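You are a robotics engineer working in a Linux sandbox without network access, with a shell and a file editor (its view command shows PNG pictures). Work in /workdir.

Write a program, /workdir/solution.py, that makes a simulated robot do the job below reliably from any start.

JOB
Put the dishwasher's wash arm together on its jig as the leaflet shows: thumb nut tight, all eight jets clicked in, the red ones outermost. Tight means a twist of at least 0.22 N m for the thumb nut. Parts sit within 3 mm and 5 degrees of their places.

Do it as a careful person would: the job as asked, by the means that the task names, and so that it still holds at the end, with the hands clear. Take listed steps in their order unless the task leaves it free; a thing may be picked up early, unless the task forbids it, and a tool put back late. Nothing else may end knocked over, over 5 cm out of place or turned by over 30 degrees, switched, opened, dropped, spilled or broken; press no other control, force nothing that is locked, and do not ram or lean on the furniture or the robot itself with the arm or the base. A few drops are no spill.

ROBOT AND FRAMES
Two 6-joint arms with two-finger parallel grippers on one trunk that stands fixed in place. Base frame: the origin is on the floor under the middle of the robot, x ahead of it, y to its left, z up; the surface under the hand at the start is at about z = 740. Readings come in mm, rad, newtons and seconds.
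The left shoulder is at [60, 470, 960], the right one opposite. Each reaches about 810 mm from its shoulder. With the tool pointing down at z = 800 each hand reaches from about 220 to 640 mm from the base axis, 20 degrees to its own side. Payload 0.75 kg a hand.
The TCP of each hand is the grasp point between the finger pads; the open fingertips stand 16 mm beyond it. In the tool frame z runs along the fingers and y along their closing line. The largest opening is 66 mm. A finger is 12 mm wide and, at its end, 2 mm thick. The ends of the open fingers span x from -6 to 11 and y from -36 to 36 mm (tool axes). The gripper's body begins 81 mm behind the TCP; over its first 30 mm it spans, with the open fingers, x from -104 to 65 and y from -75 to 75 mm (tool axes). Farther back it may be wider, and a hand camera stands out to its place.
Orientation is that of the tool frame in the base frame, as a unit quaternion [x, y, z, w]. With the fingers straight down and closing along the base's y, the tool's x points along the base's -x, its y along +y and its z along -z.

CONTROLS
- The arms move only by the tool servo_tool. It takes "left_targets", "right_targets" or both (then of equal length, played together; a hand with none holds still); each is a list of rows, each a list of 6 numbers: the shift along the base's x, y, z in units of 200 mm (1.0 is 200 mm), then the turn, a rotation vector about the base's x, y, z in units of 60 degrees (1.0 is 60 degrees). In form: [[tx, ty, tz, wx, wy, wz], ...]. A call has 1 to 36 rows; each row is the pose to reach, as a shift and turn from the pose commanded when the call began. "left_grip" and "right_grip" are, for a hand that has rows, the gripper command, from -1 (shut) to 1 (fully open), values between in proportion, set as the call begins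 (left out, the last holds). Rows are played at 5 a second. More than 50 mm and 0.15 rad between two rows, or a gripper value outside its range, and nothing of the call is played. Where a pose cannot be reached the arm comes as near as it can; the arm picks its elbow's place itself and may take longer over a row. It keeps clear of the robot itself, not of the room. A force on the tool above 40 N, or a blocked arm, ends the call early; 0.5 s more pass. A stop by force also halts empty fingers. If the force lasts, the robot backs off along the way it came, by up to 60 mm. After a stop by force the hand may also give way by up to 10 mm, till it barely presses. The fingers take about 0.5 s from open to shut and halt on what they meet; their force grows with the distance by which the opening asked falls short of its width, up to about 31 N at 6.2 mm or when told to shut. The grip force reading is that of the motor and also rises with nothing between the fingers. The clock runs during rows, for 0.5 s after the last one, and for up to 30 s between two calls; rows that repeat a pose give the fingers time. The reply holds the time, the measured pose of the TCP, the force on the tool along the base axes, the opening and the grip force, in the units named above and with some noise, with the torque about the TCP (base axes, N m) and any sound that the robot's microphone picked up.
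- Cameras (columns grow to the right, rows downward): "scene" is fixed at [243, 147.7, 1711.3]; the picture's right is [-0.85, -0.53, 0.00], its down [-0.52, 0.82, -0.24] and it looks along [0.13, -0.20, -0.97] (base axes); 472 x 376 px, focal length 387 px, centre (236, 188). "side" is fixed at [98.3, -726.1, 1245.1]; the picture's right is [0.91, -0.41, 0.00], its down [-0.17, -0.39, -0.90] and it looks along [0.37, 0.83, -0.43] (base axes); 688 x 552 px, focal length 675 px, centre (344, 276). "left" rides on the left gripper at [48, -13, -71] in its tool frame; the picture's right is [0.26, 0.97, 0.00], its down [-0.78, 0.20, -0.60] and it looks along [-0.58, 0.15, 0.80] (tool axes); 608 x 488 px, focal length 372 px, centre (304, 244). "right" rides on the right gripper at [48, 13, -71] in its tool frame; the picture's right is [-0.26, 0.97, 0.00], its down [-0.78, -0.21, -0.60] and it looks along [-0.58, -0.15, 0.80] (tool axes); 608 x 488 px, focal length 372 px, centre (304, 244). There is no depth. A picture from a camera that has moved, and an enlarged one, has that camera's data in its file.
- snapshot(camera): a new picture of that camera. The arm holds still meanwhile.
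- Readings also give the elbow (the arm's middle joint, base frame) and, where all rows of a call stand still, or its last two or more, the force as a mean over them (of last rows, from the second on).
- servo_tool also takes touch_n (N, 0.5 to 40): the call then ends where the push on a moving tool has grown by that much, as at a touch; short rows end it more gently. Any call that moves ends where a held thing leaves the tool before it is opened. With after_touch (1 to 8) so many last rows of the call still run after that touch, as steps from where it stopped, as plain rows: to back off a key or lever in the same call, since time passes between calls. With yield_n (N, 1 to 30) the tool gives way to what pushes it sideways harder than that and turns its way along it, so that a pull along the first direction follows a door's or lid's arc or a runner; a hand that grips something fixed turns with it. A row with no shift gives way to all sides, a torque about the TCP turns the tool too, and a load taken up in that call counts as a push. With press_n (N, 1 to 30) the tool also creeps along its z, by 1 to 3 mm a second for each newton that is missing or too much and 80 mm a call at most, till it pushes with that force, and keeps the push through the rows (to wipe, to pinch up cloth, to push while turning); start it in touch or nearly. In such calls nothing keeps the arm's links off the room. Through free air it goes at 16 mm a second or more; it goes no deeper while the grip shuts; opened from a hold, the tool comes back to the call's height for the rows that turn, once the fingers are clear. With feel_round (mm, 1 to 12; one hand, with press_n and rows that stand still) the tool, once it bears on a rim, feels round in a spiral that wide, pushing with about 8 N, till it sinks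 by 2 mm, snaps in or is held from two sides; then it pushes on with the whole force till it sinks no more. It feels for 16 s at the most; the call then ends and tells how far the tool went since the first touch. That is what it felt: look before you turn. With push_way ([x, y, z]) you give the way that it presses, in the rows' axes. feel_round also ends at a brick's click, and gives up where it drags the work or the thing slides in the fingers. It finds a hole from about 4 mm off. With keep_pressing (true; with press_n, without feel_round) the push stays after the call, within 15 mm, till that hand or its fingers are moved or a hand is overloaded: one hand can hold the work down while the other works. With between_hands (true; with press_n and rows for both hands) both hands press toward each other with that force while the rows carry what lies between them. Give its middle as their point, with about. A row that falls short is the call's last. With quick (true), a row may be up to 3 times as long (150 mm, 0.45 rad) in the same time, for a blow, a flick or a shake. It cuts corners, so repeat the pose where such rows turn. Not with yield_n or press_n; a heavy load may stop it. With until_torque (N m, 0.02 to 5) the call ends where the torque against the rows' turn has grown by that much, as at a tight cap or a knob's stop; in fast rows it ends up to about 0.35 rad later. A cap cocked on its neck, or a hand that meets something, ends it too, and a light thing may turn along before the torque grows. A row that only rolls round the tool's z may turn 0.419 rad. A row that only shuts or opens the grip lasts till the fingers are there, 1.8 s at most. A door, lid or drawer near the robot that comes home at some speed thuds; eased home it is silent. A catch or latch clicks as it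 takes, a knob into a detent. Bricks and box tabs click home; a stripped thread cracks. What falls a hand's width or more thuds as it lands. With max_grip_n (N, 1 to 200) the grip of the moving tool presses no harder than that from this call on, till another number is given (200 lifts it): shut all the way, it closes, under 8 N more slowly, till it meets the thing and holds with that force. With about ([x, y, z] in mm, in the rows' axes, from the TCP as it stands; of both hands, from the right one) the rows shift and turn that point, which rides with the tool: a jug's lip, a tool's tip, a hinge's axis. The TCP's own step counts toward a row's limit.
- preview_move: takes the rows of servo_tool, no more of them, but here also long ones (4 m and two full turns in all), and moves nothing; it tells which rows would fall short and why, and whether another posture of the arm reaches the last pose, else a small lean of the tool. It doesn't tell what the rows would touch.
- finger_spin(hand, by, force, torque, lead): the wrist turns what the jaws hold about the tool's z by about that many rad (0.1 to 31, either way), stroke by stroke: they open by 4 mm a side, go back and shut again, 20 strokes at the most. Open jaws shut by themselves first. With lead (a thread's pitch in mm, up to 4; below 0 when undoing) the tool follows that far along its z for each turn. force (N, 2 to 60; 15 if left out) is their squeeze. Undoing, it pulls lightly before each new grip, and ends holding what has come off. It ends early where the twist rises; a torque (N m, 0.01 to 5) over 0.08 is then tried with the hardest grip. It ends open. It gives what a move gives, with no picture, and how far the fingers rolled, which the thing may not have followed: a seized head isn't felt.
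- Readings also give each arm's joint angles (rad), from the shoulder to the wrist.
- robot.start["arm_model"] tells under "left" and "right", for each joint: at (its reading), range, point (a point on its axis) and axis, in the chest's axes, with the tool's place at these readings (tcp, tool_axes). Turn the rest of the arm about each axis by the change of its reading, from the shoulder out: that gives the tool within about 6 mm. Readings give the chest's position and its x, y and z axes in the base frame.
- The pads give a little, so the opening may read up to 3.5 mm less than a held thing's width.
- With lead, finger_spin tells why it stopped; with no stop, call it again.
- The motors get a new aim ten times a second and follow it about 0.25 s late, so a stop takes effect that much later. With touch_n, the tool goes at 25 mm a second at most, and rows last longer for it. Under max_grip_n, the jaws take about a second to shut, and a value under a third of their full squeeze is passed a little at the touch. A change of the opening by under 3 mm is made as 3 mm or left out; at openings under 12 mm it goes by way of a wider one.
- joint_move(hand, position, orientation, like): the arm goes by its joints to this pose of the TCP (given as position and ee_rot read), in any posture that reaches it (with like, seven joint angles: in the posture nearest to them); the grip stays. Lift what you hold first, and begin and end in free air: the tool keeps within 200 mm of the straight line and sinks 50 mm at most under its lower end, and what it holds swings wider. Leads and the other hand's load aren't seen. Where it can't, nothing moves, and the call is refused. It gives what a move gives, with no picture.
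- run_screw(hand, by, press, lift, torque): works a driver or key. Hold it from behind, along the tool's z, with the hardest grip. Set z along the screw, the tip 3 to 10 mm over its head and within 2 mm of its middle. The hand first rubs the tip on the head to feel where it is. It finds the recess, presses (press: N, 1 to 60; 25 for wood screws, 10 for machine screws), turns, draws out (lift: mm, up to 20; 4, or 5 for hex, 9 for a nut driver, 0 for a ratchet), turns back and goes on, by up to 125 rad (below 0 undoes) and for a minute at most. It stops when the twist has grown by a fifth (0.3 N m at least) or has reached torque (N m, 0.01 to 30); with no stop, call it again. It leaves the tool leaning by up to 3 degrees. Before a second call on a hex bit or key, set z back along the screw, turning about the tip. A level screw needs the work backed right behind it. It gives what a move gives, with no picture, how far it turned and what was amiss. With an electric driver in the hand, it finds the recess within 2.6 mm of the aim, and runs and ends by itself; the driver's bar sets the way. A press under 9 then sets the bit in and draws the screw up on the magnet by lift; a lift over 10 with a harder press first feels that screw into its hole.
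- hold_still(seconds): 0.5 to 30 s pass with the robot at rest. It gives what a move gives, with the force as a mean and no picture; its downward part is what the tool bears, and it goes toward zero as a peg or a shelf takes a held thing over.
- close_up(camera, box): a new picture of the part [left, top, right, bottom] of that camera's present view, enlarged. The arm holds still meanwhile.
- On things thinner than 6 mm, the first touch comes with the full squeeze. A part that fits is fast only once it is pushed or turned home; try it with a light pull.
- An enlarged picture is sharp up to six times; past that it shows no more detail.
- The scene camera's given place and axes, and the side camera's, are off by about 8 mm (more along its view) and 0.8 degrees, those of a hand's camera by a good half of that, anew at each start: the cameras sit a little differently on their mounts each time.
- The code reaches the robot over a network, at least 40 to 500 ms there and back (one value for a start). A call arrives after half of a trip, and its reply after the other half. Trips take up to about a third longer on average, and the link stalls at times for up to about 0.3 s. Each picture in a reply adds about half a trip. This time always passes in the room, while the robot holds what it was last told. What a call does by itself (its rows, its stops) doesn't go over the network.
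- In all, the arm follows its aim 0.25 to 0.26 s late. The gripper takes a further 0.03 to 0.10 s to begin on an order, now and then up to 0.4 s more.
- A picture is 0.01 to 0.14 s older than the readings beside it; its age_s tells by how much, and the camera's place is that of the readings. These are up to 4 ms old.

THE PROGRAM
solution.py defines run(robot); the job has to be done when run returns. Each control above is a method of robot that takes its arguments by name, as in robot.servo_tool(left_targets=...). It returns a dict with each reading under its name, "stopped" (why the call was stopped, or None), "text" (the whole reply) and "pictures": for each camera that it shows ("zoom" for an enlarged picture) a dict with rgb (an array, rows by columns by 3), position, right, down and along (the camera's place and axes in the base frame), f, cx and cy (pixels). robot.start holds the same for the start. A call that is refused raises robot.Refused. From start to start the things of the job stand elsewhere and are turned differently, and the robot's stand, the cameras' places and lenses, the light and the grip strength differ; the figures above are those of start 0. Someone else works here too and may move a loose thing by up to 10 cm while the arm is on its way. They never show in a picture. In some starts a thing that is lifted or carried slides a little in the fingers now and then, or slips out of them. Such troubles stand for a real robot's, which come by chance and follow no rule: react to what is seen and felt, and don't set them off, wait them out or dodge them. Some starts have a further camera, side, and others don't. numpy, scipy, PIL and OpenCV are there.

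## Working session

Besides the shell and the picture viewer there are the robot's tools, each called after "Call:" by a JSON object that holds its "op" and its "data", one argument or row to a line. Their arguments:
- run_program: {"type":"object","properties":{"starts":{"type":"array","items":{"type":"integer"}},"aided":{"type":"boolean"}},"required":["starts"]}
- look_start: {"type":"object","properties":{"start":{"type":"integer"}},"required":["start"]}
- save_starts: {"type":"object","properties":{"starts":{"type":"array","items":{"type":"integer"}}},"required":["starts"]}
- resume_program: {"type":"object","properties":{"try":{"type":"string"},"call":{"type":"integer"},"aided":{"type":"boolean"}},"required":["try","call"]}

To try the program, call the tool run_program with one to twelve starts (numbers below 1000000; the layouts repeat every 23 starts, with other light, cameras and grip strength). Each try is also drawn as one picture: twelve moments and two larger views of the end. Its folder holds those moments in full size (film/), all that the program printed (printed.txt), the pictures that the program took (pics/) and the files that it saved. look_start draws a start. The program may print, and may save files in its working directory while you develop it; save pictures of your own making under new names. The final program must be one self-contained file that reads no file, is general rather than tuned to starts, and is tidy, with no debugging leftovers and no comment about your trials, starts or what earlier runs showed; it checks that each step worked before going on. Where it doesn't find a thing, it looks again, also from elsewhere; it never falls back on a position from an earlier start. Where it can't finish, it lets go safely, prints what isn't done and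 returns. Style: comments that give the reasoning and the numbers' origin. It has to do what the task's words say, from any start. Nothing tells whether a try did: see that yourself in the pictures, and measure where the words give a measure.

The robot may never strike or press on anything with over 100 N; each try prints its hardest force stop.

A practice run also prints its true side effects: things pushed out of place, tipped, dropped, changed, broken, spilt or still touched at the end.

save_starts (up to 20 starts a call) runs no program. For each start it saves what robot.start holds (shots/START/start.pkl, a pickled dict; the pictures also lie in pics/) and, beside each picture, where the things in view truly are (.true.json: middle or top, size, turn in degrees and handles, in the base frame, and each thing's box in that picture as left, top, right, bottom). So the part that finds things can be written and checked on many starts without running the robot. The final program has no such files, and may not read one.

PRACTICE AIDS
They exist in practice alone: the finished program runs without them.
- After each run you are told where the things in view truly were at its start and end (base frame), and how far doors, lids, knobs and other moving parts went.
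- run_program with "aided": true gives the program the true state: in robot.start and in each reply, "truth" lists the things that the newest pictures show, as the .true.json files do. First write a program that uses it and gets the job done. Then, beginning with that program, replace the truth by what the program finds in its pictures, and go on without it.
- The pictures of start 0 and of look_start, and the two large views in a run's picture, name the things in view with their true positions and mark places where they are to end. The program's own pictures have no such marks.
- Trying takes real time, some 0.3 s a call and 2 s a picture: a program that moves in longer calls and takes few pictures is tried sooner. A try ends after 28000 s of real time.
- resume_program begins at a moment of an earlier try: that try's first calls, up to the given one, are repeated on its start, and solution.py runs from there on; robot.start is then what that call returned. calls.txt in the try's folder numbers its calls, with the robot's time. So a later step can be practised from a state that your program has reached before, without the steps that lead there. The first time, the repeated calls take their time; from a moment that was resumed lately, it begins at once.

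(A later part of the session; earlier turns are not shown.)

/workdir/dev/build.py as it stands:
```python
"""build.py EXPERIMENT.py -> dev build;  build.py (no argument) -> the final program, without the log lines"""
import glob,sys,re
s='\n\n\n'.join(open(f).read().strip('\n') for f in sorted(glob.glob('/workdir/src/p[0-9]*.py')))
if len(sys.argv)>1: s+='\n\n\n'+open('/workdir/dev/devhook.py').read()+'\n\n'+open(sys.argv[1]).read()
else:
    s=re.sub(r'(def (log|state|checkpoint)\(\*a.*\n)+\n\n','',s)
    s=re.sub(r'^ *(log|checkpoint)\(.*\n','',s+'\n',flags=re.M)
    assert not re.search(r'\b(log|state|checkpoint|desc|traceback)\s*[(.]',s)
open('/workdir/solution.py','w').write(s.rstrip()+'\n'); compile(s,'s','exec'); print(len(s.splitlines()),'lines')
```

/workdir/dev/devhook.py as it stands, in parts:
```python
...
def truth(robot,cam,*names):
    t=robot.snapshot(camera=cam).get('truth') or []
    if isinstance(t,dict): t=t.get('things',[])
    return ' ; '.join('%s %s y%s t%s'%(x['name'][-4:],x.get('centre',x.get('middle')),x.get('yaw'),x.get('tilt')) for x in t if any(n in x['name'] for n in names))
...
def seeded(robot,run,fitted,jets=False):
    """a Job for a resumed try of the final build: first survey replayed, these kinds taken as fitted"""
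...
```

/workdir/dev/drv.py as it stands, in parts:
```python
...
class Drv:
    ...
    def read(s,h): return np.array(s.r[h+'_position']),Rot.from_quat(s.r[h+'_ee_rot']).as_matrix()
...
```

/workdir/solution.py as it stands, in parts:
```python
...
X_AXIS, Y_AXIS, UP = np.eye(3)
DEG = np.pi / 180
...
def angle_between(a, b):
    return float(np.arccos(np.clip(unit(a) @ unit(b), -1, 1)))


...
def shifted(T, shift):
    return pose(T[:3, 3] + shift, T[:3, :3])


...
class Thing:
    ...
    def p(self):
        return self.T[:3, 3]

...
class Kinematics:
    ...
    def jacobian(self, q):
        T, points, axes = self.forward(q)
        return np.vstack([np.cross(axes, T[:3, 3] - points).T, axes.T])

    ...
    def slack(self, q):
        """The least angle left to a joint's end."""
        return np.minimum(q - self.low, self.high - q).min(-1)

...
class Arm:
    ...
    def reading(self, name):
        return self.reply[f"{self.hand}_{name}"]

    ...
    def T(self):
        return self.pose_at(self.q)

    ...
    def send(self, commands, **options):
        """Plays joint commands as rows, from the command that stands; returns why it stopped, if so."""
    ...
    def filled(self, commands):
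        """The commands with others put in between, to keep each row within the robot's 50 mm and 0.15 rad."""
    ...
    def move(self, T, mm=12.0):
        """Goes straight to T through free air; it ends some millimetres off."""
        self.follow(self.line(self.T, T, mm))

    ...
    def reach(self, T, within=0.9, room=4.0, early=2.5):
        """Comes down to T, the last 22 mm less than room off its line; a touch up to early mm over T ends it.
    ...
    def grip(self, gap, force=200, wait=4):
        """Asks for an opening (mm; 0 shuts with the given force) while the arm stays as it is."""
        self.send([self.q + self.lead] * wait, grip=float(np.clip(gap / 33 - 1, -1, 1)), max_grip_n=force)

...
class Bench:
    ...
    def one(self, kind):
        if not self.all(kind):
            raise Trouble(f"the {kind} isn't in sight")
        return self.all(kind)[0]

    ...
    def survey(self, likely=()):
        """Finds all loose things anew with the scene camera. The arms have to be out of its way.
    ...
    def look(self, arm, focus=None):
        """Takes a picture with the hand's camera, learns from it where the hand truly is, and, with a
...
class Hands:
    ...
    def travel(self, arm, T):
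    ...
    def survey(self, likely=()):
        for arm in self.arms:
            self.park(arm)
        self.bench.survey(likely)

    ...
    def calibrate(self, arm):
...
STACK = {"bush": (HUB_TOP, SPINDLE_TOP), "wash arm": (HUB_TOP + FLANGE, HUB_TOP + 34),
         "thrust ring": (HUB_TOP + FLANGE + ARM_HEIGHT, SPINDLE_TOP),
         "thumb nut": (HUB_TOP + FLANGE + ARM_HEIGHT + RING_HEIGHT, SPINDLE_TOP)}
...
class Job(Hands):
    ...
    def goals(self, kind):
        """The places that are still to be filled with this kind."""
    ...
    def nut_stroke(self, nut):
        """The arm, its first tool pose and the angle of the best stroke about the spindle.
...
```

View /workdir/dev/m.png

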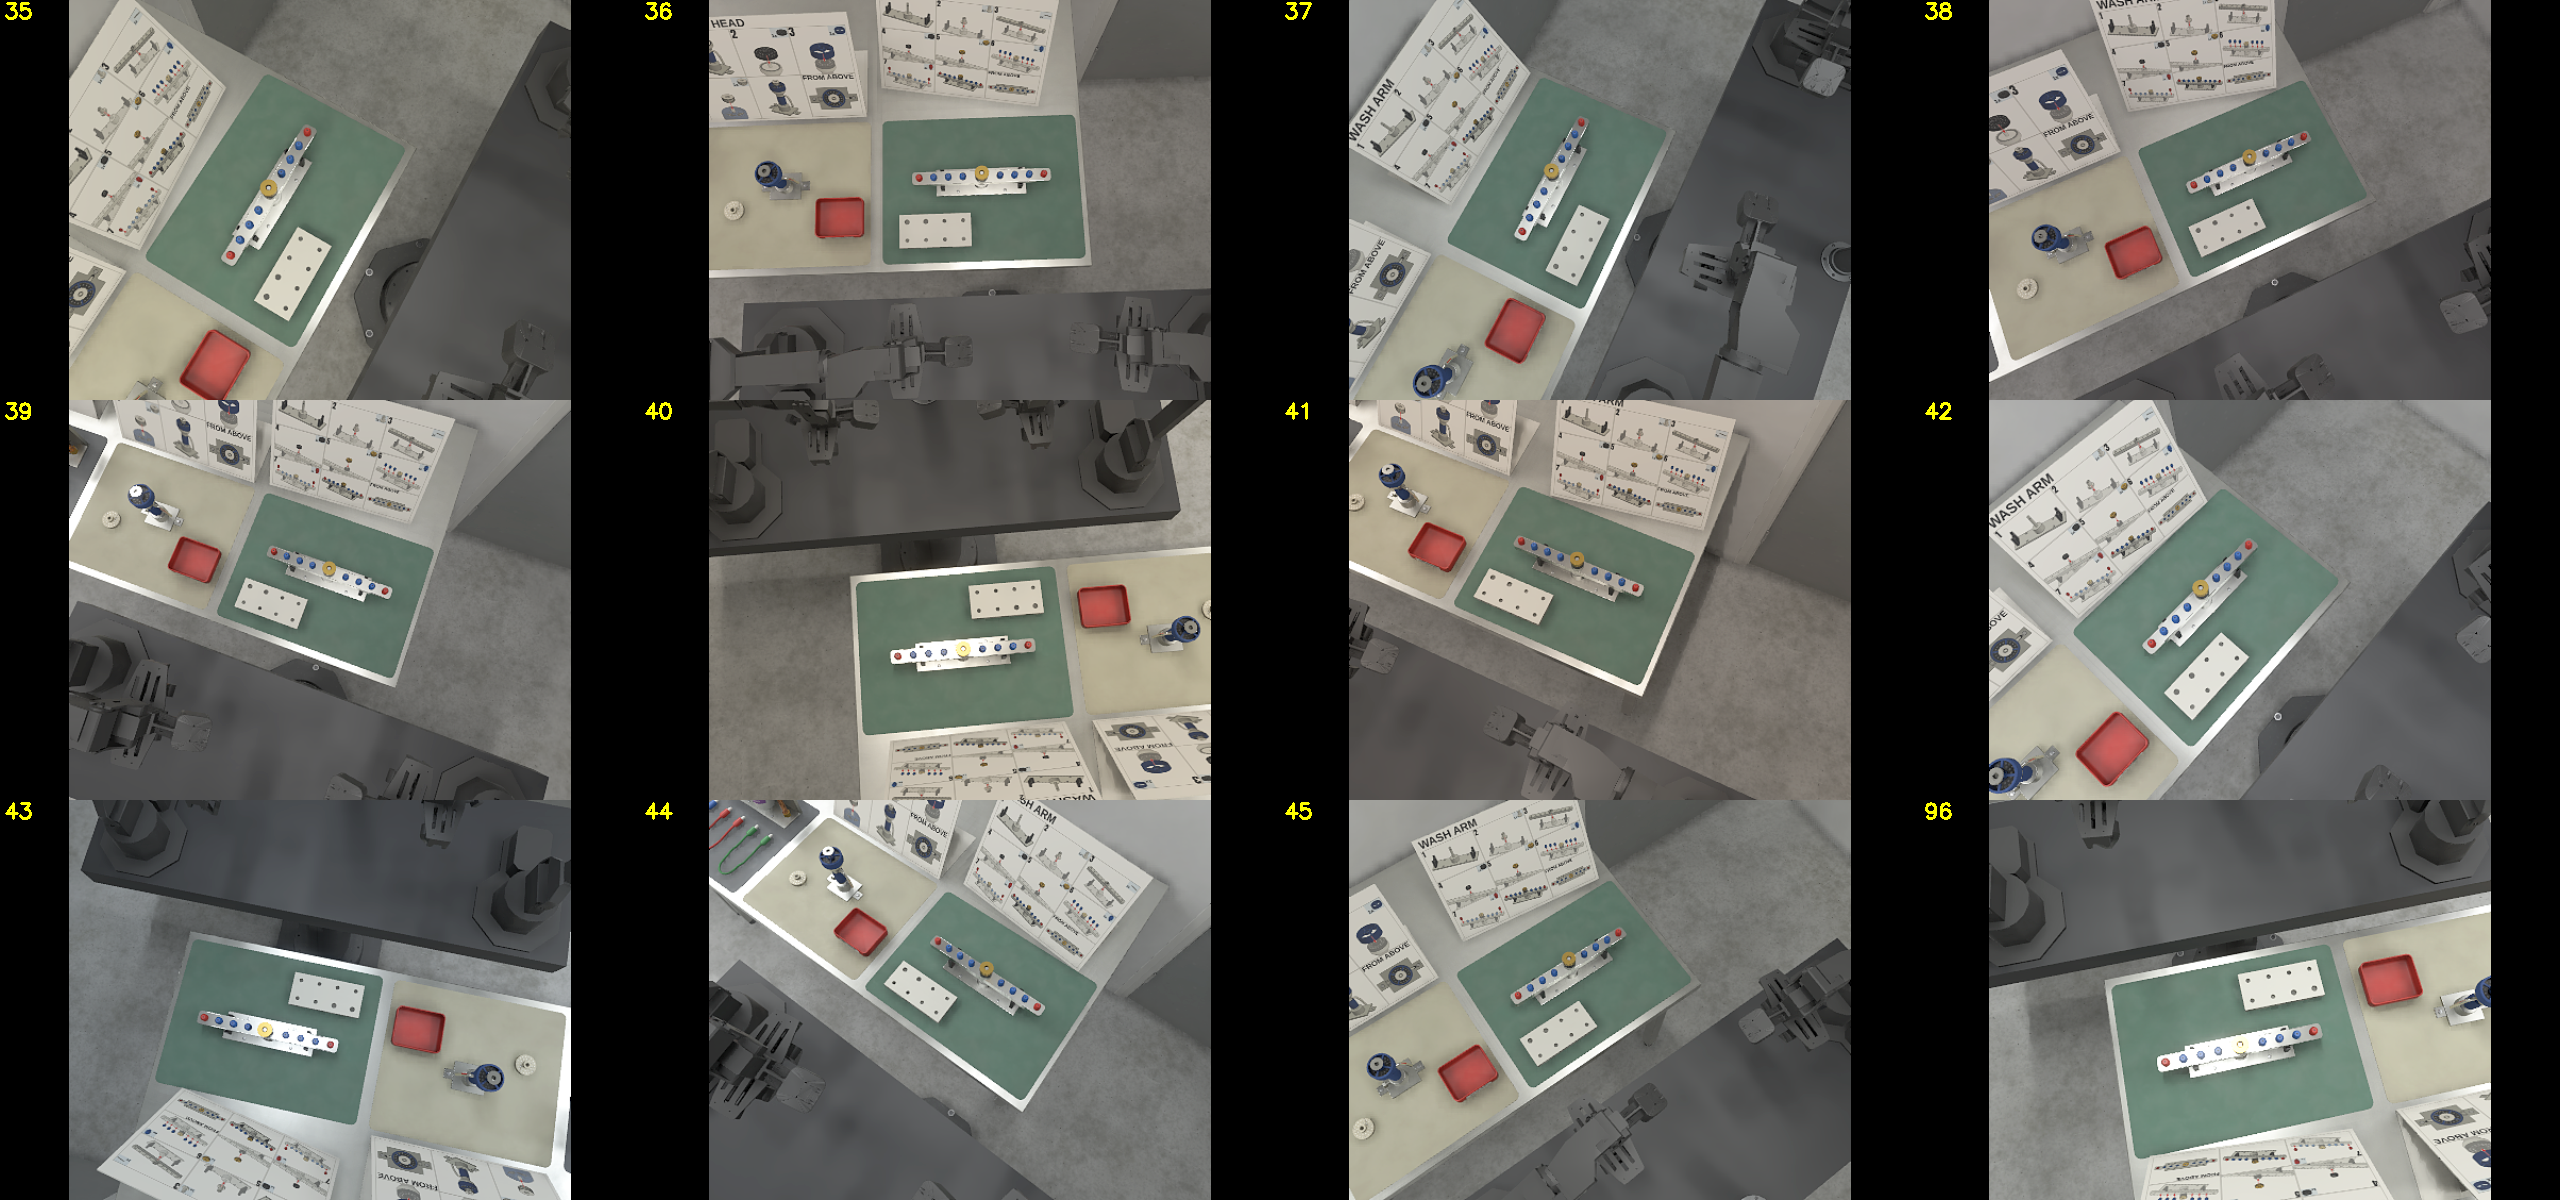

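Call:
{"op": "save_starts", "data": {
  "starts": [35,36,37,38,39,40,41,42,43,44,45,96]
}}

```text
shots/35: start.pkl, pics/000_scene.true.json, pics/000_right.true.json, pics/000_left.true.json, pics/000_side.true.json
shots/36: start.pkl, pics/000_scene.true.json, pics/000_right.true.json, pics/000_left.true.json, pics/000_side.true.json
shots/37: start.pkl, pics/000_scene.true.json, pics/000_right.true.json, pics/000_left.true.json, pics/000_side.true.json
shots/38: start.pkl, pics/000_scene.true.json, pics/000_right.true.json, pics/000_left.true.json, pics/000_side.true.json
shots/39: start.pkl, pics/000_scene.true.json, pics/000_right.true.json, pics/000_left.true.json, pics/000_side.true.json
shots/40: start.pkl, pics/000_scene.true.json, pics/000_right.true.json, pics/000_left.true.json, pics/000_side.true.json
shots/41: start.pkl, pics/000_scene.true.json, pics/000_right.true.json, pics/000_left.true.json, pics/000_side.true.json
shots/42: start.pkl, pics/000_scene.true.json, pics/000_right.true.json, pics/000_left.true.json, pics/000_side.true.json
shots/43: start.pkl, pics/000_scene.true.json, pics/000_right.true.json, pics/000_left.true.json, pics/000_side.true.json
shots/44: start.pkl, pics/000_scene.true.json, pics/000_right.true.json, pics/000_left.true.json, pics/000_side.true.json
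shots/45: start.pkl, pics/000_scene.true.json, pics/000_right.true.json, pics/000_left.true.json, pics/000_side.true.json
shots/96: start.pkl, pics/000_scene.true.json, pics/000_right.true.json, pics/000_left.true.json, pics/000_side.true.json
```

```bash
cd /workdir; cat > dev/e44.py <<'E'
ENDS={35:472,36:382,37:407,38:596,39:352,40:478,41:539,42:584,43:354,44:402,45:417,96:364}
def run(robot):
    n=next(n for n,c in ENDS.items() if abs(float(open(f'/workdir/runs/069_start{n}/calls.txt').read().splitlines()[c-1].split()[1])-robot.start['clock'])<.15)
    H=seeded(robot,f'069_start{n}',STACK); b=H.bench
    nut=b.one('thumb nut'); nut.T=H.goals('thumb nut')[0]; seat=nut.p.copy()
    for a in sorted(H.arms,key=lambda a:a.T[2,3])[:1]: a.move(shifted(a.T,50*UP)); used=a
    for a in H.arms: a.parked=a is not used
    H.survey(); H.calibrate(used); H.arms=[used]
    arm,first,angle=H.nut_stroke(nut)
    def yaw(): return truth(robot,arm.hand,'thumb nut').split('y')[-1].split()[0]
    arm.grip(48,wait=1); H.travel(arm,shifted(first,16*UP)); b.look(arm); arm.reach(first,1.8)
    print(n,arm.hand,'lean %.0f stroke %.1f'%(angle_between(first[:3,2],-UP)/DEG,angle),'yaw before',yaw())
    arm.grip(0,wait=3); out=[]
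    for _ in range(28):
        if arm.kinematics.slack(arm.q)<.04: break
        rate=np.linalg.solve(arm.kinematics.jacobian(arm.q),np.r_[np.cross(-UP,arm.T[:3,3]-seat),-UP])
        arm.send(arm.filled([arm.q+arm.lead+.03*rate]))
        M,F=np.array(arm.reading('moment')),np.array(arm.reading('wrist_force'))
        tw,full=M@arm.T[:3,2]/arm.T[2,2],M[2]+np.cross(arm.T[:3,3]-seat,F)[2]/1000
        out.append('%.2f/%.2f@%s'%(tw,full,yaw()))
        if 'crack' in arm.reply['text']: out.append('CRACK')
        if min(tw,full)>.5: break
    print('grip',arm.reading('grasp_force'),' '.join(out)); arm.grip(48); arm.move(shifted(arm.T,30*UP))
E
python dev/build.py dev/e44.py; for p in 35:472 36:382 37:407 38:596 39:352 40:478 41:539 42:584 43:354 44:402 45:417 96:364; do sed -n "${p#*:}p;$((${p#*:}+1))p" runs/069_start${p%:*}/calls.txt | tr '\n' ' '; echo; done
```

```text
2455 lines
472 909.3 s servo_tool 473 909.6 s snapshot 
382 652.3 s servo_tool 383 652.4 s snapshot 
407 586.0 s servo_tool 408 586.1 s snapshot 
596 1070.0 s servo_tool 597 1070.4 s snapshot 
352 599.1 s servo_tool 353 599.3 s snapshot 
478 846.4 s servo_tool 479 846.6 s snapshot 
539 848.9 s servo_tool 540 849.0 s snapshot 
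584 865.0 s servo_tool 585 865.2 s snapshot 
354 734.7 s servo_tool 355 735.1 s snapshot 
402 660.3 s servo_tool 403 660.5 s snapshot 
417 855.6 s servo_tool 418 856.1 s snapshot 
364 599.0 s servo_tool 365 599.0 s snapshot 
```

Call:
{"op": "resume_program", "data": {
  "try": "069_start38",
  "call": 596,
  "aided": true
}}

```text
start 38: the program ran to its end; ended at 1194 s after 97 calls; force stops 1, the hardest at 41 N; side effects: none; picture: runs/071_start38/film.png
truly, at the start (base frame, mm): bearing bush middle [308.0, 41.0, 758.0], turned 132.0 degrees; wash arm middle [641.0, -54.0, 755.0], turned -81.0 degrees; thrust ring middle [350.0, -68.0, 747.0], turned 158.0 degrees; thumb nut middle [415.0, -134.0, 750.0], turned 4.0 degrees; blue jet middle [533.0, 235.0, 750.0], turned 2.0 degrees; blue jet middle [526.0, -173.0, 750.0], turned 87.0 degrees; blue jet middle [392.0, -12.0, 750.0], turned 167.0 degrees; red jet middle [349.0, -142.0, 750.0], turned -154.0 degrees; blue jet middle [580.0, 153.0, 750.0], turned 38.0 degrees; blue jet middle [563.0, -168.0, 750.0], turned -69.0 degrees; blue jet middle [651.0, 166.0, 750.0], turned 137.0 degrees; red jet middle [373.0, 241.0, 750.0], turned 131.0 degrees; jet drainer middle [395.0, 110.0, 749.0], turned -90.0 degrees; scrap tray middle [435.0, 350.0, 756.0], turned -90.0 degrees; knurled nut middle [525.0, 495.0, 890.0], turned -90.0 degrees; spray guard middle [525.0, 495.0, 872.0], turned -90.0 degrees
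truly, at the end (base frame, mm): bearing bush middle [520.0, -10.0, 788.0], turned 72.0 degrees; wash arm middle [519.0, -11.0, 793.0], turned -90.0 degrees; thrust ring middle [520.0, -10.0, 813.0], turned 127.0 degrees; thumb nut middle [520.0, -10.0, 828.0], turned -23.0 degrees; blue jet middle [533.0, 235.0, 750.0], turned 2.0 degrees; blue jet middle [453.0, -186.0, 750.0], turned 179.0 degrees; blue jet middle [392.0, -12.0, 750.0], turned 167.0 degrees; red jet middle [349.0, -142.0, 750.0], turned -154.0 degrees; blue jet middle [580.0, 153.0, 750.0], turned 38.0 degrees; blue jet middle [414.0, -187.0, 750.0], turned 180.0 degrees; blue jet middle [651.0, 166.0, 750.0], turned 137.0 degrees; red jet middle [373.0, 241.0, 750.0], turned 131.0 degrees; jet drainer middle [395.0, 110.0, 749.0], turned -90.0 degrees; wash arm leaflet middle [848.0, -3.0, 873.0], turned -105.0 degrees; scrap tray middle [435.0, 350.0, 756.0], turned -90.0 degrees
38 right lean 30 stroke 1.3 yaw before -22.0
grip 26.6 0.04/0.18@-22.0 0.01/0.15@-22.0 0.01/0.16@-22.0 0.16/0.26@-22.0 0.28/0.37@-22.0 0.37/0.48@-22.0 0.38/0.46@-22.0 0.44/0.50@-23.0 0.35/0.41@-23.0 0.41/0.42@-23.0 0.27/0.35@-23.0 0.26/0.33@-23.0 0.26/0.35@-23.0 0.13/0.21@-23.0 0.00/0.08@-23.0 -0.18/-0.13@-23.0 -0.19/-0.10@-23.0 -0.13/-0.07@-23.0 0.01/0.15@-23.0 0.09/0.19@-23.0 0.22/0.26@-23.0 0.16/0.22@-23.0 0.24/0.29@-23.0 0.24/0.28@-23.0 0.28/0.28@-23.0 0.35/0.33@-23.0 0.15/0.14@-23.0 0.22/0.24@-23.0
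```

```bash
cd /workdir; cat runs/070*/printed.txt
```

```text
cat: 'runs/070*/printed.txt': No such file or directory
```

```bash
cd /workdir; tail -3 solution.py | cut -c1-120
```

```text
        if 'crack' in arm.reply['text']: out.append('CRACK')
        if min(tw,full)>.5: break
    print('grip',arm.reading('grasp_force'),' '.join(out)); arm.grip(48); arm.move(shifted(arm.T,30*UP))
```

Call:
{"op": "resume_program", "data": {
  "try": "069_start42",
  "call": 584,
  "aided": true
}}

```text
start 42: the program ran to its end; ended at 959 s after 100 calls; force stops 0; side effects: none; picture: runs/072_start42/film.png
truly, at the start (base frame, mm): bearing bush middle [621.0, 226.0, 758.0], turned -33.0 degrees; wash arm middle [648.0, -87.0, 755.0], turned 91.0 degrees; thrust ring middle [552.0, -236.0, 747.0], turned 66.0 degrees; thumb nut middle [352.0, -193.0, 750.0], turned -60.0 degrees; blue jet middle [476.0, 181.0, 750.0], turned 10.0 degrees; blue jet middle [580.0, 23.0, 750.0], turned -56.0 degrees; blue jet middle [425.0, -84.0, 750.0], turned 127.0 degrees; red jet middle [305.0, 199.0, 748.0], turned 40.0 degrees; blue jet middle [536.0, 115.0, 750.0], turned 2.0 degrees; blue jet middle [362.0, -65.0, 750.0], turned 50.0 degrees; blue jet middle [313.0, 55.0, 750.0], turned 122.0 degrees; red jet middle [486.0, 230.0, 750.0], turned 172.0 degrees; jet drainer middle [395.0, 110.0, 749.0], turned -90.0 degrees; scrap tray middle [435.0, 350.0, 756.0], turned -90.0 degrees
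truly, at the end (base frame, mm): bearing bush middle [520.0, -10.0, 788.0], turned 165.0 degrees; wash arm middle [520.0, -10.0, 793.0], turned 90.0 degrees; thrust ring middle [520.0, -10.0, 813.0], turned 73.0 degrees; thumb nut middle [520.0, -10.0, 828.0], turned -125.0 degrees; blue jet middle [476.0, 181.0, 750.0], turned 10.0 degrees; blue jet middle [416.0, -31.0, 750.0], turned -120.0 degrees; blue jet middle [425.0, -84.0, 750.0], turned 127.0 degrees; red jet middle [305.0, 199.0, 748.0], turned 40.0 degrees; blue jet middle [553.0, 208.0, 750.0], turned 179.0 degrees; blue jet middle [362.0, -65.0, 750.0], turned 50.0 degrees; blue jet middle [313.0, 55.0, 750.0], turned 122.0 degrees; red jet middle [486.0, 230.0, 750.0], turned 172.0 degrees; jet drainer middle [395.0, 110.0, 749.0], turned -90.0 degrees; wash arm leaflet middle [794.0, 1.0, 873.0], turned -92.0 degrees; scrap tray middle [435.0, 350.0, 756.0], turned -90.0 degrees
42 right lean 30 stroke 1.5 yaw before -123.0
grip 24.9 0.17/0.24@-123.0 0.20/0.25@-123.0 0.13/0.22@-123.0 0.13/0.22@-123.0 0.05/0.17@-123.0 0.02/0.12@-123.0 0.02/0.13@-123.0 -0.01/0.11@-123.0 -0.00/0.15@-123.0 0.24/0.36@-123.0 0.31/0.43@-123.0 0.38/0.49@-124.0 0.37/0.50@-124.0 0.35/0.54@-125.0 0.29/0.45@-125.0 0.20/0.36@-125.0 0.18/0.33@-125.0 0.22/0.33@-125.0 0.22/0.28@-125.0 0.19/0.27@-125.0 0.20/0.28@-125.0 0.09/0.09@-125.0 0.05/0.11@-125.0 0.00/0.04@-125.0 0.14/0.10@-125.0 0.12/0.18@-125.0 0.14/0.20@-125.0 0.23/0.24@-125.0
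```

Call:
{"op": "resume_program", "data": {
  "try": "069_start41",
  "call": 539,
  "aided": true
}}

```text
start 41: the program ran to its end; ended at 935 s after 97 calls; force stops 0; side effects: none; picture: runs/073_start41/film.png
truly, at the start (base frame, mm): bearing bush middle [434.0, -135.0, 758.0], turned 175.0 degrees; wash arm middle [652.0, -47.0, 755.0], turned 89.0 degrees; thrust ring middle [401.0, -76.0, 747.0], turned -116.0 degrees; thumb nut middle [385.0, -242.0, 750.0], turned -47.0 degrees; blue jet middle [419.0, -12.0, 750.0], turned -103.0 degrees; blue jet middle [508.0, -88.0, 756.0], turned -42.0 degrees; blue jet middle [492.0, -216.0, 750.0], turned -39.0 degrees; red jet middle [541.0, -171.0, 750.0], turned -15.0 degrees; blue jet middle [592.0, 53.0, 750.0], turned -137.0 degrees; blue jet middle [486.0, -141.0, 750.0], turned -35.0 degrees; blue jet middle [340.0, -13.0, 750.0], turned -95.0 degrees; red jet middle [547.0, 204.0, 750.0], turned -144.0 degrees; jet drainer middle [395.0, 110.0, 749.0], turned -90.0 degrees; scrap tray middle [435.0, 350.0, 756.0], turned -90.0 degrees
truly, at the end (base frame, mm): bearing bush middle [520.0, -10.0, 788.0], turned 110.0 degrees; wash arm middle [519.0, -10.0, 793.0], turned 90.0 degrees; thrust ring middle [520.0, -10.0, 813.0], turned -163.0 degrees; thumb nut middle [520.0, -10.0, 828.0], turned -126.0 degrees; blue jet middle [419.0, -12.0, 750.0], turned -103.0 degrees; blue jet middle [457.0, -49.0, 750.0], turned -90.0 degrees; blue jet middle [492.0, -216.0, 750.0], turned -39.0 degrees; red jet middle [455.0, -88.0, 750.0], turned 90.0 degrees; blue jet middle [470.0, 208.0, 750.0], turned -31.0 degrees; blue jet middle [486.0, -141.0, 750.0], turned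 -35.0 degrees; blue jet middle [340.0, -13.0, 750.0], turned -95.0 degrees; red jet middle [547.0, 204.0, 750.0], turned -144.0 degrees; jet drainer middle [395.0, 110.0, 749.0], turned -90.0 degrees; wash arm leaflet middle [826.0, -36.0, 873.0], turned -81.0 degrees; scrap tray middle [435.0, 350.0, 756.0], turned -90.0 degrees
41 right lean 35 stroke 1.5 yaw before -125.0
grip 28.8 0.40/0.43@-125.0 0.30/0.35@-125.0 0.26/0.31@-125.0 0.23/0.31@-126.0 0.17/0.27@-126.0 0.08/0.22@-126.0 0.10/0.20@-126.0 0.01/0.16@-126.0 -0.03/0.09@-126.0 0.06/0.19@-126.0 0.21/0.32@-126.0 0.22/0.35@-126.0 0.17/0.33@-126.0 0.25/0.41@-126.0 0.28/0.46@-126.0 0.31/0.44@-126.0 0.29/0.46@-126.0 0.28/0.42@-126.0 0.25/0.37@-126.0 0.15/0.14@-126.0 0.02/0.15@-126.0 0.02/0.15@-126.0 0.09/0.23@-126.0 0.08/0.18@-126.0 0.13/0.26@-126.0 0.27/0.31@-126.0 0.33/0.43@-126.0 0.33/0.43@-126.0
```

Call:
{"op": "resume_program", "data": {
  "try": "069_start35",
  "call": 472,
  "aided": true
}}

```text
start 35: the program ran to its end; ended at 989 s after 48 calls; force stops 0; side effects: none; picture: runs/074_start35/film.png
truly, at the start (base frame, mm): bearing bush middle [355.0, -88.0, 758.0], turned 151.0 degrees; wash arm middle [590.0, 203.0, 755.0], turned -85.0 degrees; thrust ring middle [407.0, -186.0, 747.0], turned -145.0 degrees; thumb nut middle [420.0, -95.0, 750.0], turned -40.0 degrees; blue jet middle [520.0, -20.0, 756.0], turned -28.0 degrees; blue jet middle [521.0, 267.0, 750.0], turned -24.0 degrees; blue jet middle [384.0, 15.0, 750.0], turned 101.0 degrees; red jet middle [454.0, 21.0, 750.0], turned -96.0 degrees; blue jet middle [482.0, -97.0, 750.0], turned -110.0 degrees; blue jet middle [436.0, 316.0, 748.0], turned -126.0 degrees; blue jet middle [659.0, 106.0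, 750.0], turned 109.0 degrees; red jet middle [323.0, 278.0, 750.0], turned -122.0 degrees; jet drainer middle [395.0, 160.0, 749.0], turned -90.0 degrees
truly, at the end (base frame, mm): bearing bush middle [520.0, 40.0, 788.0], turned 165.0 degrees; wash arm middle [520.0, 41.0, 793.0], turned -90.0 degrees; thrust ring middle [520.0, 40.0, 813.0], turned 155.0 degrees; thumb nut middle [520.0, 40.0, 828.0], turned -62.0 degrees; blue jet middle [436.0, -42.0, 750.0], turned -121.0 degrees; blue jet middle [521.0, 267.0, 750.0], turned -24.0 degrees; blue jet middle [384.0, 15.0, 750.0], turned 101.0 degrees; red jet middle [454.0, 21.0, 750.0], turned -96.0 degrees; blue jet middle [482.0, -97.0, 750.0], turned -110.0 degrees; blue jet middle [436.0, 316.0, 748.0], turned -126.0 degrees; blue jet middle [471.0, 263.0, 750.0], turned -176.0 degrees; red jet middle [323.0, 278.0, 750.0], turned -122.0 degrees; jet drainer middle [395.0, 160.0, 749.0], turned -90.0 degrees; wash arm leaflet middle [827.0, 85.0, 873.0], turned -84.0 degrees; scrap tray middle [435.0, 400.0, 756.0], turned -90.0 degrees
35 left lean 30 stroke 1.8 yaw before -61.0
grip 33.3 0.40/0.53@-61.0 0.52/0.56@-61.0
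```

Call:
{"op": "resume_program", "data": {
  "try": "069_start45",
  "call": 417,
  "aided": true
}}

```text
start 45: the program ran to its end; ended at 999 s after 105 calls; force stops 0; side effects: none; picture: runs/075_start45/film.png
truly, at the start (base frame, mm): bearing bush middle [349.0, -110.0, 758.0], turned 146.0 degrees; wash arm middle [640.0, 84.0, 755.0], turned -88.0 degrees; thrust ring middle [617.0, -156.0, 747.0], turned -151.0 degrees; thumb nut middle [358.0, -211.0, 750.0], turned 114.0 degrees; blue jet middle [608.0, 58.0, 750.0], turned -171.0 degrees; blue jet middle [531.0, -199.0, 750.0], turned -113.0 degrees; blue jet middle [307.0, 171.0, 748.0], turned 18.0 degrees; red jet middle [406.0, -45.0, 750.0], turned 9.0 degrees; blue jet middle [327.0, 259.0, 748.0], turned 98.0 degrees; blue jet middle [532.0, 279.0, 750.0], turned -83.0 degrees; blue jet middle [463.0, -182.0, 750.0], turned -87.0 degrees; red jet middle [422.0, -105.0, 750.0], turned 48.0 degrees; jet drainer middle [395.0, 110.0, 749.0], turned -90.0 degrees; scrap tray middle [435.0, 350.0, 756.0], turned -90.0 degrees; knurled nut middle [525.0, 495.0, 890.0], turned -90.0 degrees; spray guard middle [525.0, 495.0, 872.0], turned -90.0 degrees
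truly, at the end (base frame, mm): bearing bush middle [520.0, -10.0, 788.0], turned 51.0 degrees; wash arm middle [520.0, -9.0, 793.0], turned -90.0 degrees; thrust ring middle [520.0, -10.0, 813.0], turned -137.0 degrees; thumb nut middle [520.0, -10.0, 828.0], turned 63.0 degrees; blue jet middle [555.0, 206.0, 750.0], turned -2.0 degrees; blue jet middle [531.0, -199.0, 750.0], turned -113.0 degrees; blue jet middle [307.0, 171.0, 748.0], turned 18.0 degrees; red jet middle [406.0, -45.0, 750.0], turned 9.0 degrees; blue jet middle [327.0, 259.0, 748.0], turned 98.0 degrees; blue jet middle [532.0, 279.0, 750.0], turned -83.0 degrees; blue jet middle [463.0, -182.0, 750.0], turned -87.0 degrees; red jet middle [422.0, -105.0, 750.0], turned 48.0 degrees; jet drainer middle [395.0, 110.0, 749.0], turned -90.0 degrees; wash arm leaflet middle [833.0, -39.0, 873.0], turned -96.0 degrees; scrap tray middle [435.0, 350.0, 756.0], turned -90.0 degrees
45 right lean 35 stroke 1.5 yaw before 65.0
grip 28.2 0.04/0.21@65.0 0.10/0.18@65.0 -0.05/0.08@65.0 0.00/0.08@65.0 0.18/0.30@65.0 0.24/0.33@65.0 0.33/0.42@65.0 0.45/0.51@65.0 0.48/0.52@64.0 0.43/0.48@64.0 0.38/0.40@64.0 0.30/0.43@64.0 0.32/0.42@64.0 0.32/0.39@64.0 0.35/0.37@64.0 0.31/0.25@64.0 0.20/0.26@64.0 0.18/0.27@64.0 0.15/0.18@64.0 0.07/0.16@64.0 -0.04/-0.02@64.0 0.03/0.05@64.0 0.09/0.14@64.0 0.24/0.14@64.0 0.22/0.30@64.0 0.28/0.29@64.0 0.26/0.32@63.0 0.37/0.27@63.0
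```

```bash
cd /workdir && python dev/build.py && cmp solution.py dev/final_v2.py && echo "solution.py == final_v2" && python dev/lint.py; grep -n -i -E "open\(|pickle|import |truth|start [0-9]|trial|earlier|debug|print\(|TODO|\brun [0-9]" solution.py; awk 'length>125' solution.py | wc -l
```

```text
2283 lines
solution.py == final_v2
unused top set()
undefined set()
11:import copy
12:import itertools
14:import cv2
15:import numpy as np
16:from scipy.spatial import ConvexHull
17:from scipy.spatial.transform import Rotation
1257:                trial = old.moved(old.T)
1258:                if (fit({view: [trial]}, {trial: loose(0.7)}, FINE, self.things)[0][trial][0] > 0.65
1259:                        and colour_share(view, trial, mask)[0] > 0.8
2262:                print(f"While trying to {name}: {trouble}")
2275:                print(f"While withdrawing the {arm.hand} hand: {trouble}")
2283:    print(f"Not done: {'; '.join(undone)}." if undone else "The wash arm is put together.")
0
```

```bash
cd /workdir && n=$(grep -n "the arms$" solution.py | head -1 | cut -d: -f1); sed -n "1,${n}p" solution.py | grep -n -E '#|"""' | cut -c1-170; echo ......; a=$(grep -n "def find_mount" solution.py | cut -d: -f1); b=$(grep -n "the map of the bench" solution.py | tail -1 | cut -d: -f1); sed -n "$((a+20)),${b}p" solution.py | grep -E '#|"""' | cut -c1-170
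```

```text
1:"""Puts the dishwasher's wash arm together on its jig.
10:"""
23:# ---------------------------------------------------------------- poses (4 x 4 matrices, mm)
30:    """Rotation matrix of a rotation vector."""
35:    """Rotation vector of a rotation matrix."""
64:    """T shifted by step[:3] and turned about its own origin by step[3:] (outer axes)."""
73:    """The step for which nudged(A, step) is B."""
83:    """Right-handed axes with this z, and a y as near to the given one as can be."""
91:# ---------------------------------------------------------------- shapes of the things
94:    """What a thing shows (edges, sampled each mm) and what it fills (convex solids)."""
97:        self.edges = np.zeros((0, 7))      # point, tangent, count along the edge
98:        self.cones = []                    # (z0, r0, z1, r1): their outline depends on the eye
99:        self.solids = []                   # planes (n, d), inside where n.x + d < 0
100:        self.hulls = []                    # the corners of each solid
101:        self.bore = None                   # (z0, z1, r) of a hole that one can see through
133:        """A round, convex piece about z from (z, radius) pairs; rims lists those that show as a circle."""
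142:        """Seen from above, a round part's tilt shows best in where the lower end of its bore lies."""
147:        """Points all over its surface."""
158:        """All edge samples as seen from eye (own frame): the fixed ones and the round outlines."""
176:# The dimensions (mm) were measured on enlarged pictures of the parts. Each thing has its origin
177:# in the middle of its underside, a jet in the middle of its head's cylinder, z from stem to tip.
209:    for x in (-70.5, -23.5, 23.5, 70.5):       # the holes that look the same either way round
237:    """Corners of a finger's section, back mm behind its end, in the tool frame.
239:    The finger is a wedge; the slopes were fitted to its outline in the hand camera."""
253:        # The rounded root bulges toward the camera; it only hides, its outline isn't used.
260:    """Points on one finger (shut, on the +y side) and on the rest of the hand, in the tool frame.
262:    The body's boxes were read off pictures of the hand: rail, wrist, the block at -x, the camera."""
277:        self.fitted = False                # sits in its place of the assembly
288:        """A stand-in of this thing at another pose."""
296:        """About how far the points are outside it (below 0: inside)."""
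301:# ---------------------------------------------------------------- seeing: fitting shapes to edges
304:    """A picture with its camera, whose pose T has the columns right, down, along."""
313:        # The root of the brightness makes edges in shade count about as much as those in glare.
334:    """Which points lie behind one of the things, these taken as grow mm larger."""
357:    """The thing's edge samples (own frame) that the view shows, about spacing px apart.
359:    masks are things of less sure outline (the own hand); they hide a little more."""
373:    """Pixels and picture normals of edge samples, their points, and px along the normal per mm."""
384:    """Offset (px) along each normal to the likeliest edge of the picture, and trust in it (0 to 1)."""
391:    # An edge that runs another way than the model's changes sideways, too, and counts less.
402:EDGE_NOISE = 0.8       # px; twice the scatter, since neighbouring samples share their errors
408:    """Moves cameras and things till the things' edges lie on the pictures' edges.
413:    that lie on an edge, and their number) and the covariances."""
450:    """Likely errors of a thing on a level surface (mm and rad), for fit."""
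455:    """Edge directions as (cos 2a, sin 2a), near 1 long on any clear edge, shrunk and blurred."""
464:    """Directions as in direction_field."""
477:    """How well the thing's edges agree with a direction_field for each of many shifts of the camera (own axes)."""
487:    """Of many poses, the one at which this kind's edges agree best with the picture's."""
498:    """Camera poses, turned by up to reach (rad) and moved along the view, under which the edges agree best."""
518:# ---------------------------------------------------------------- the arms
......
# ---------------------------------------------------------------- finding the things
TABLE = 741.0          # the mat's level in the map; the calibration takes up any difference
AREA = ((190, 790), (-400, 540))       # x and y of the bench as far as either arm could work on it
SCENE_DOUBT = np.diag([8, 8, 15, 0.014, 0.014, 0.014])         # the scene camera's stated errors, mm and rad
    """One sharp picture of an area of the bench, put together from enlargements of a fixed camera."""
    # Tiles overlap a little and fade into each other, so that their seams make no edges.
    """Where the picture has this kind's colour. Ratios bear up under any light; 12 quiets dark grain."""
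    if kind == "thumb nut":                # brass, which glare turns pale
    """Which pixels (of the box left, top, right, bottom) the things cover."""
    """How much of what the view shows of the thing has the mask's colour, and how many pixels that is."""
    """Points a mm apart over an area at a height above the bench; x runs along the rows."""
    """The mat or the tray: the rectangle round the largest patch of its colour, or None."""
    mask = cv2.morphologyEx(mask, cv2.MORPH_OPEN, np.ones((25, 25)))        # drops what is as small as a jet
    """The mat. Its known size also corrects the camera, which may be 40 mm off along its view."""
    """Poses on the bench at which the edges that this kind has at that level best match the picture."""
# For each kind: the level of its plainest edges, and the turns (degrees) to try.
    """Height of what a small thing would rest on there: the jig's plate, the drainer or the bench."""
    """The likeliest thing of this kind that isn't one of the known ones, or None."""
    # Ring and bush have no hue; the one is darker than the bench as a whole, the other lighter.
            continue                       # these edges belong to a known thing, or to one up on the spindle
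        # It may have fallen over: try that at the best match, and at the thickest stray patch of its colour on the mat.
    """A round part that shows about this point, whichever way it lies after a fall, and its support."""
    # The ring is alike on both sides, and the bush doesn't stay on its narrow end.
            # A leaning pose is freer to fit and has to be clearly better. An overturned nut shows all the
            # edges of an upright one, and its boss besides.
    """Likely errors of a jet that lies or stands on something; it may also rest aslant on an edge."""
    """All jets of this colour but the known ones, the thickest patch of colour first."""
    # Glare and the nozzle leave holes in the colour.
    """Refines the guesses that cover the most colour and the least else; returns the best, or None."""
    # The colour fades a pixel short of the outline, and what lies behind other things counts neither way.
# ---------------------------------------------------------------- the map of the bench
```

```bash
cd /workdir; cmp solution.py dev/final_v2.py
```

```text
(no output)
```

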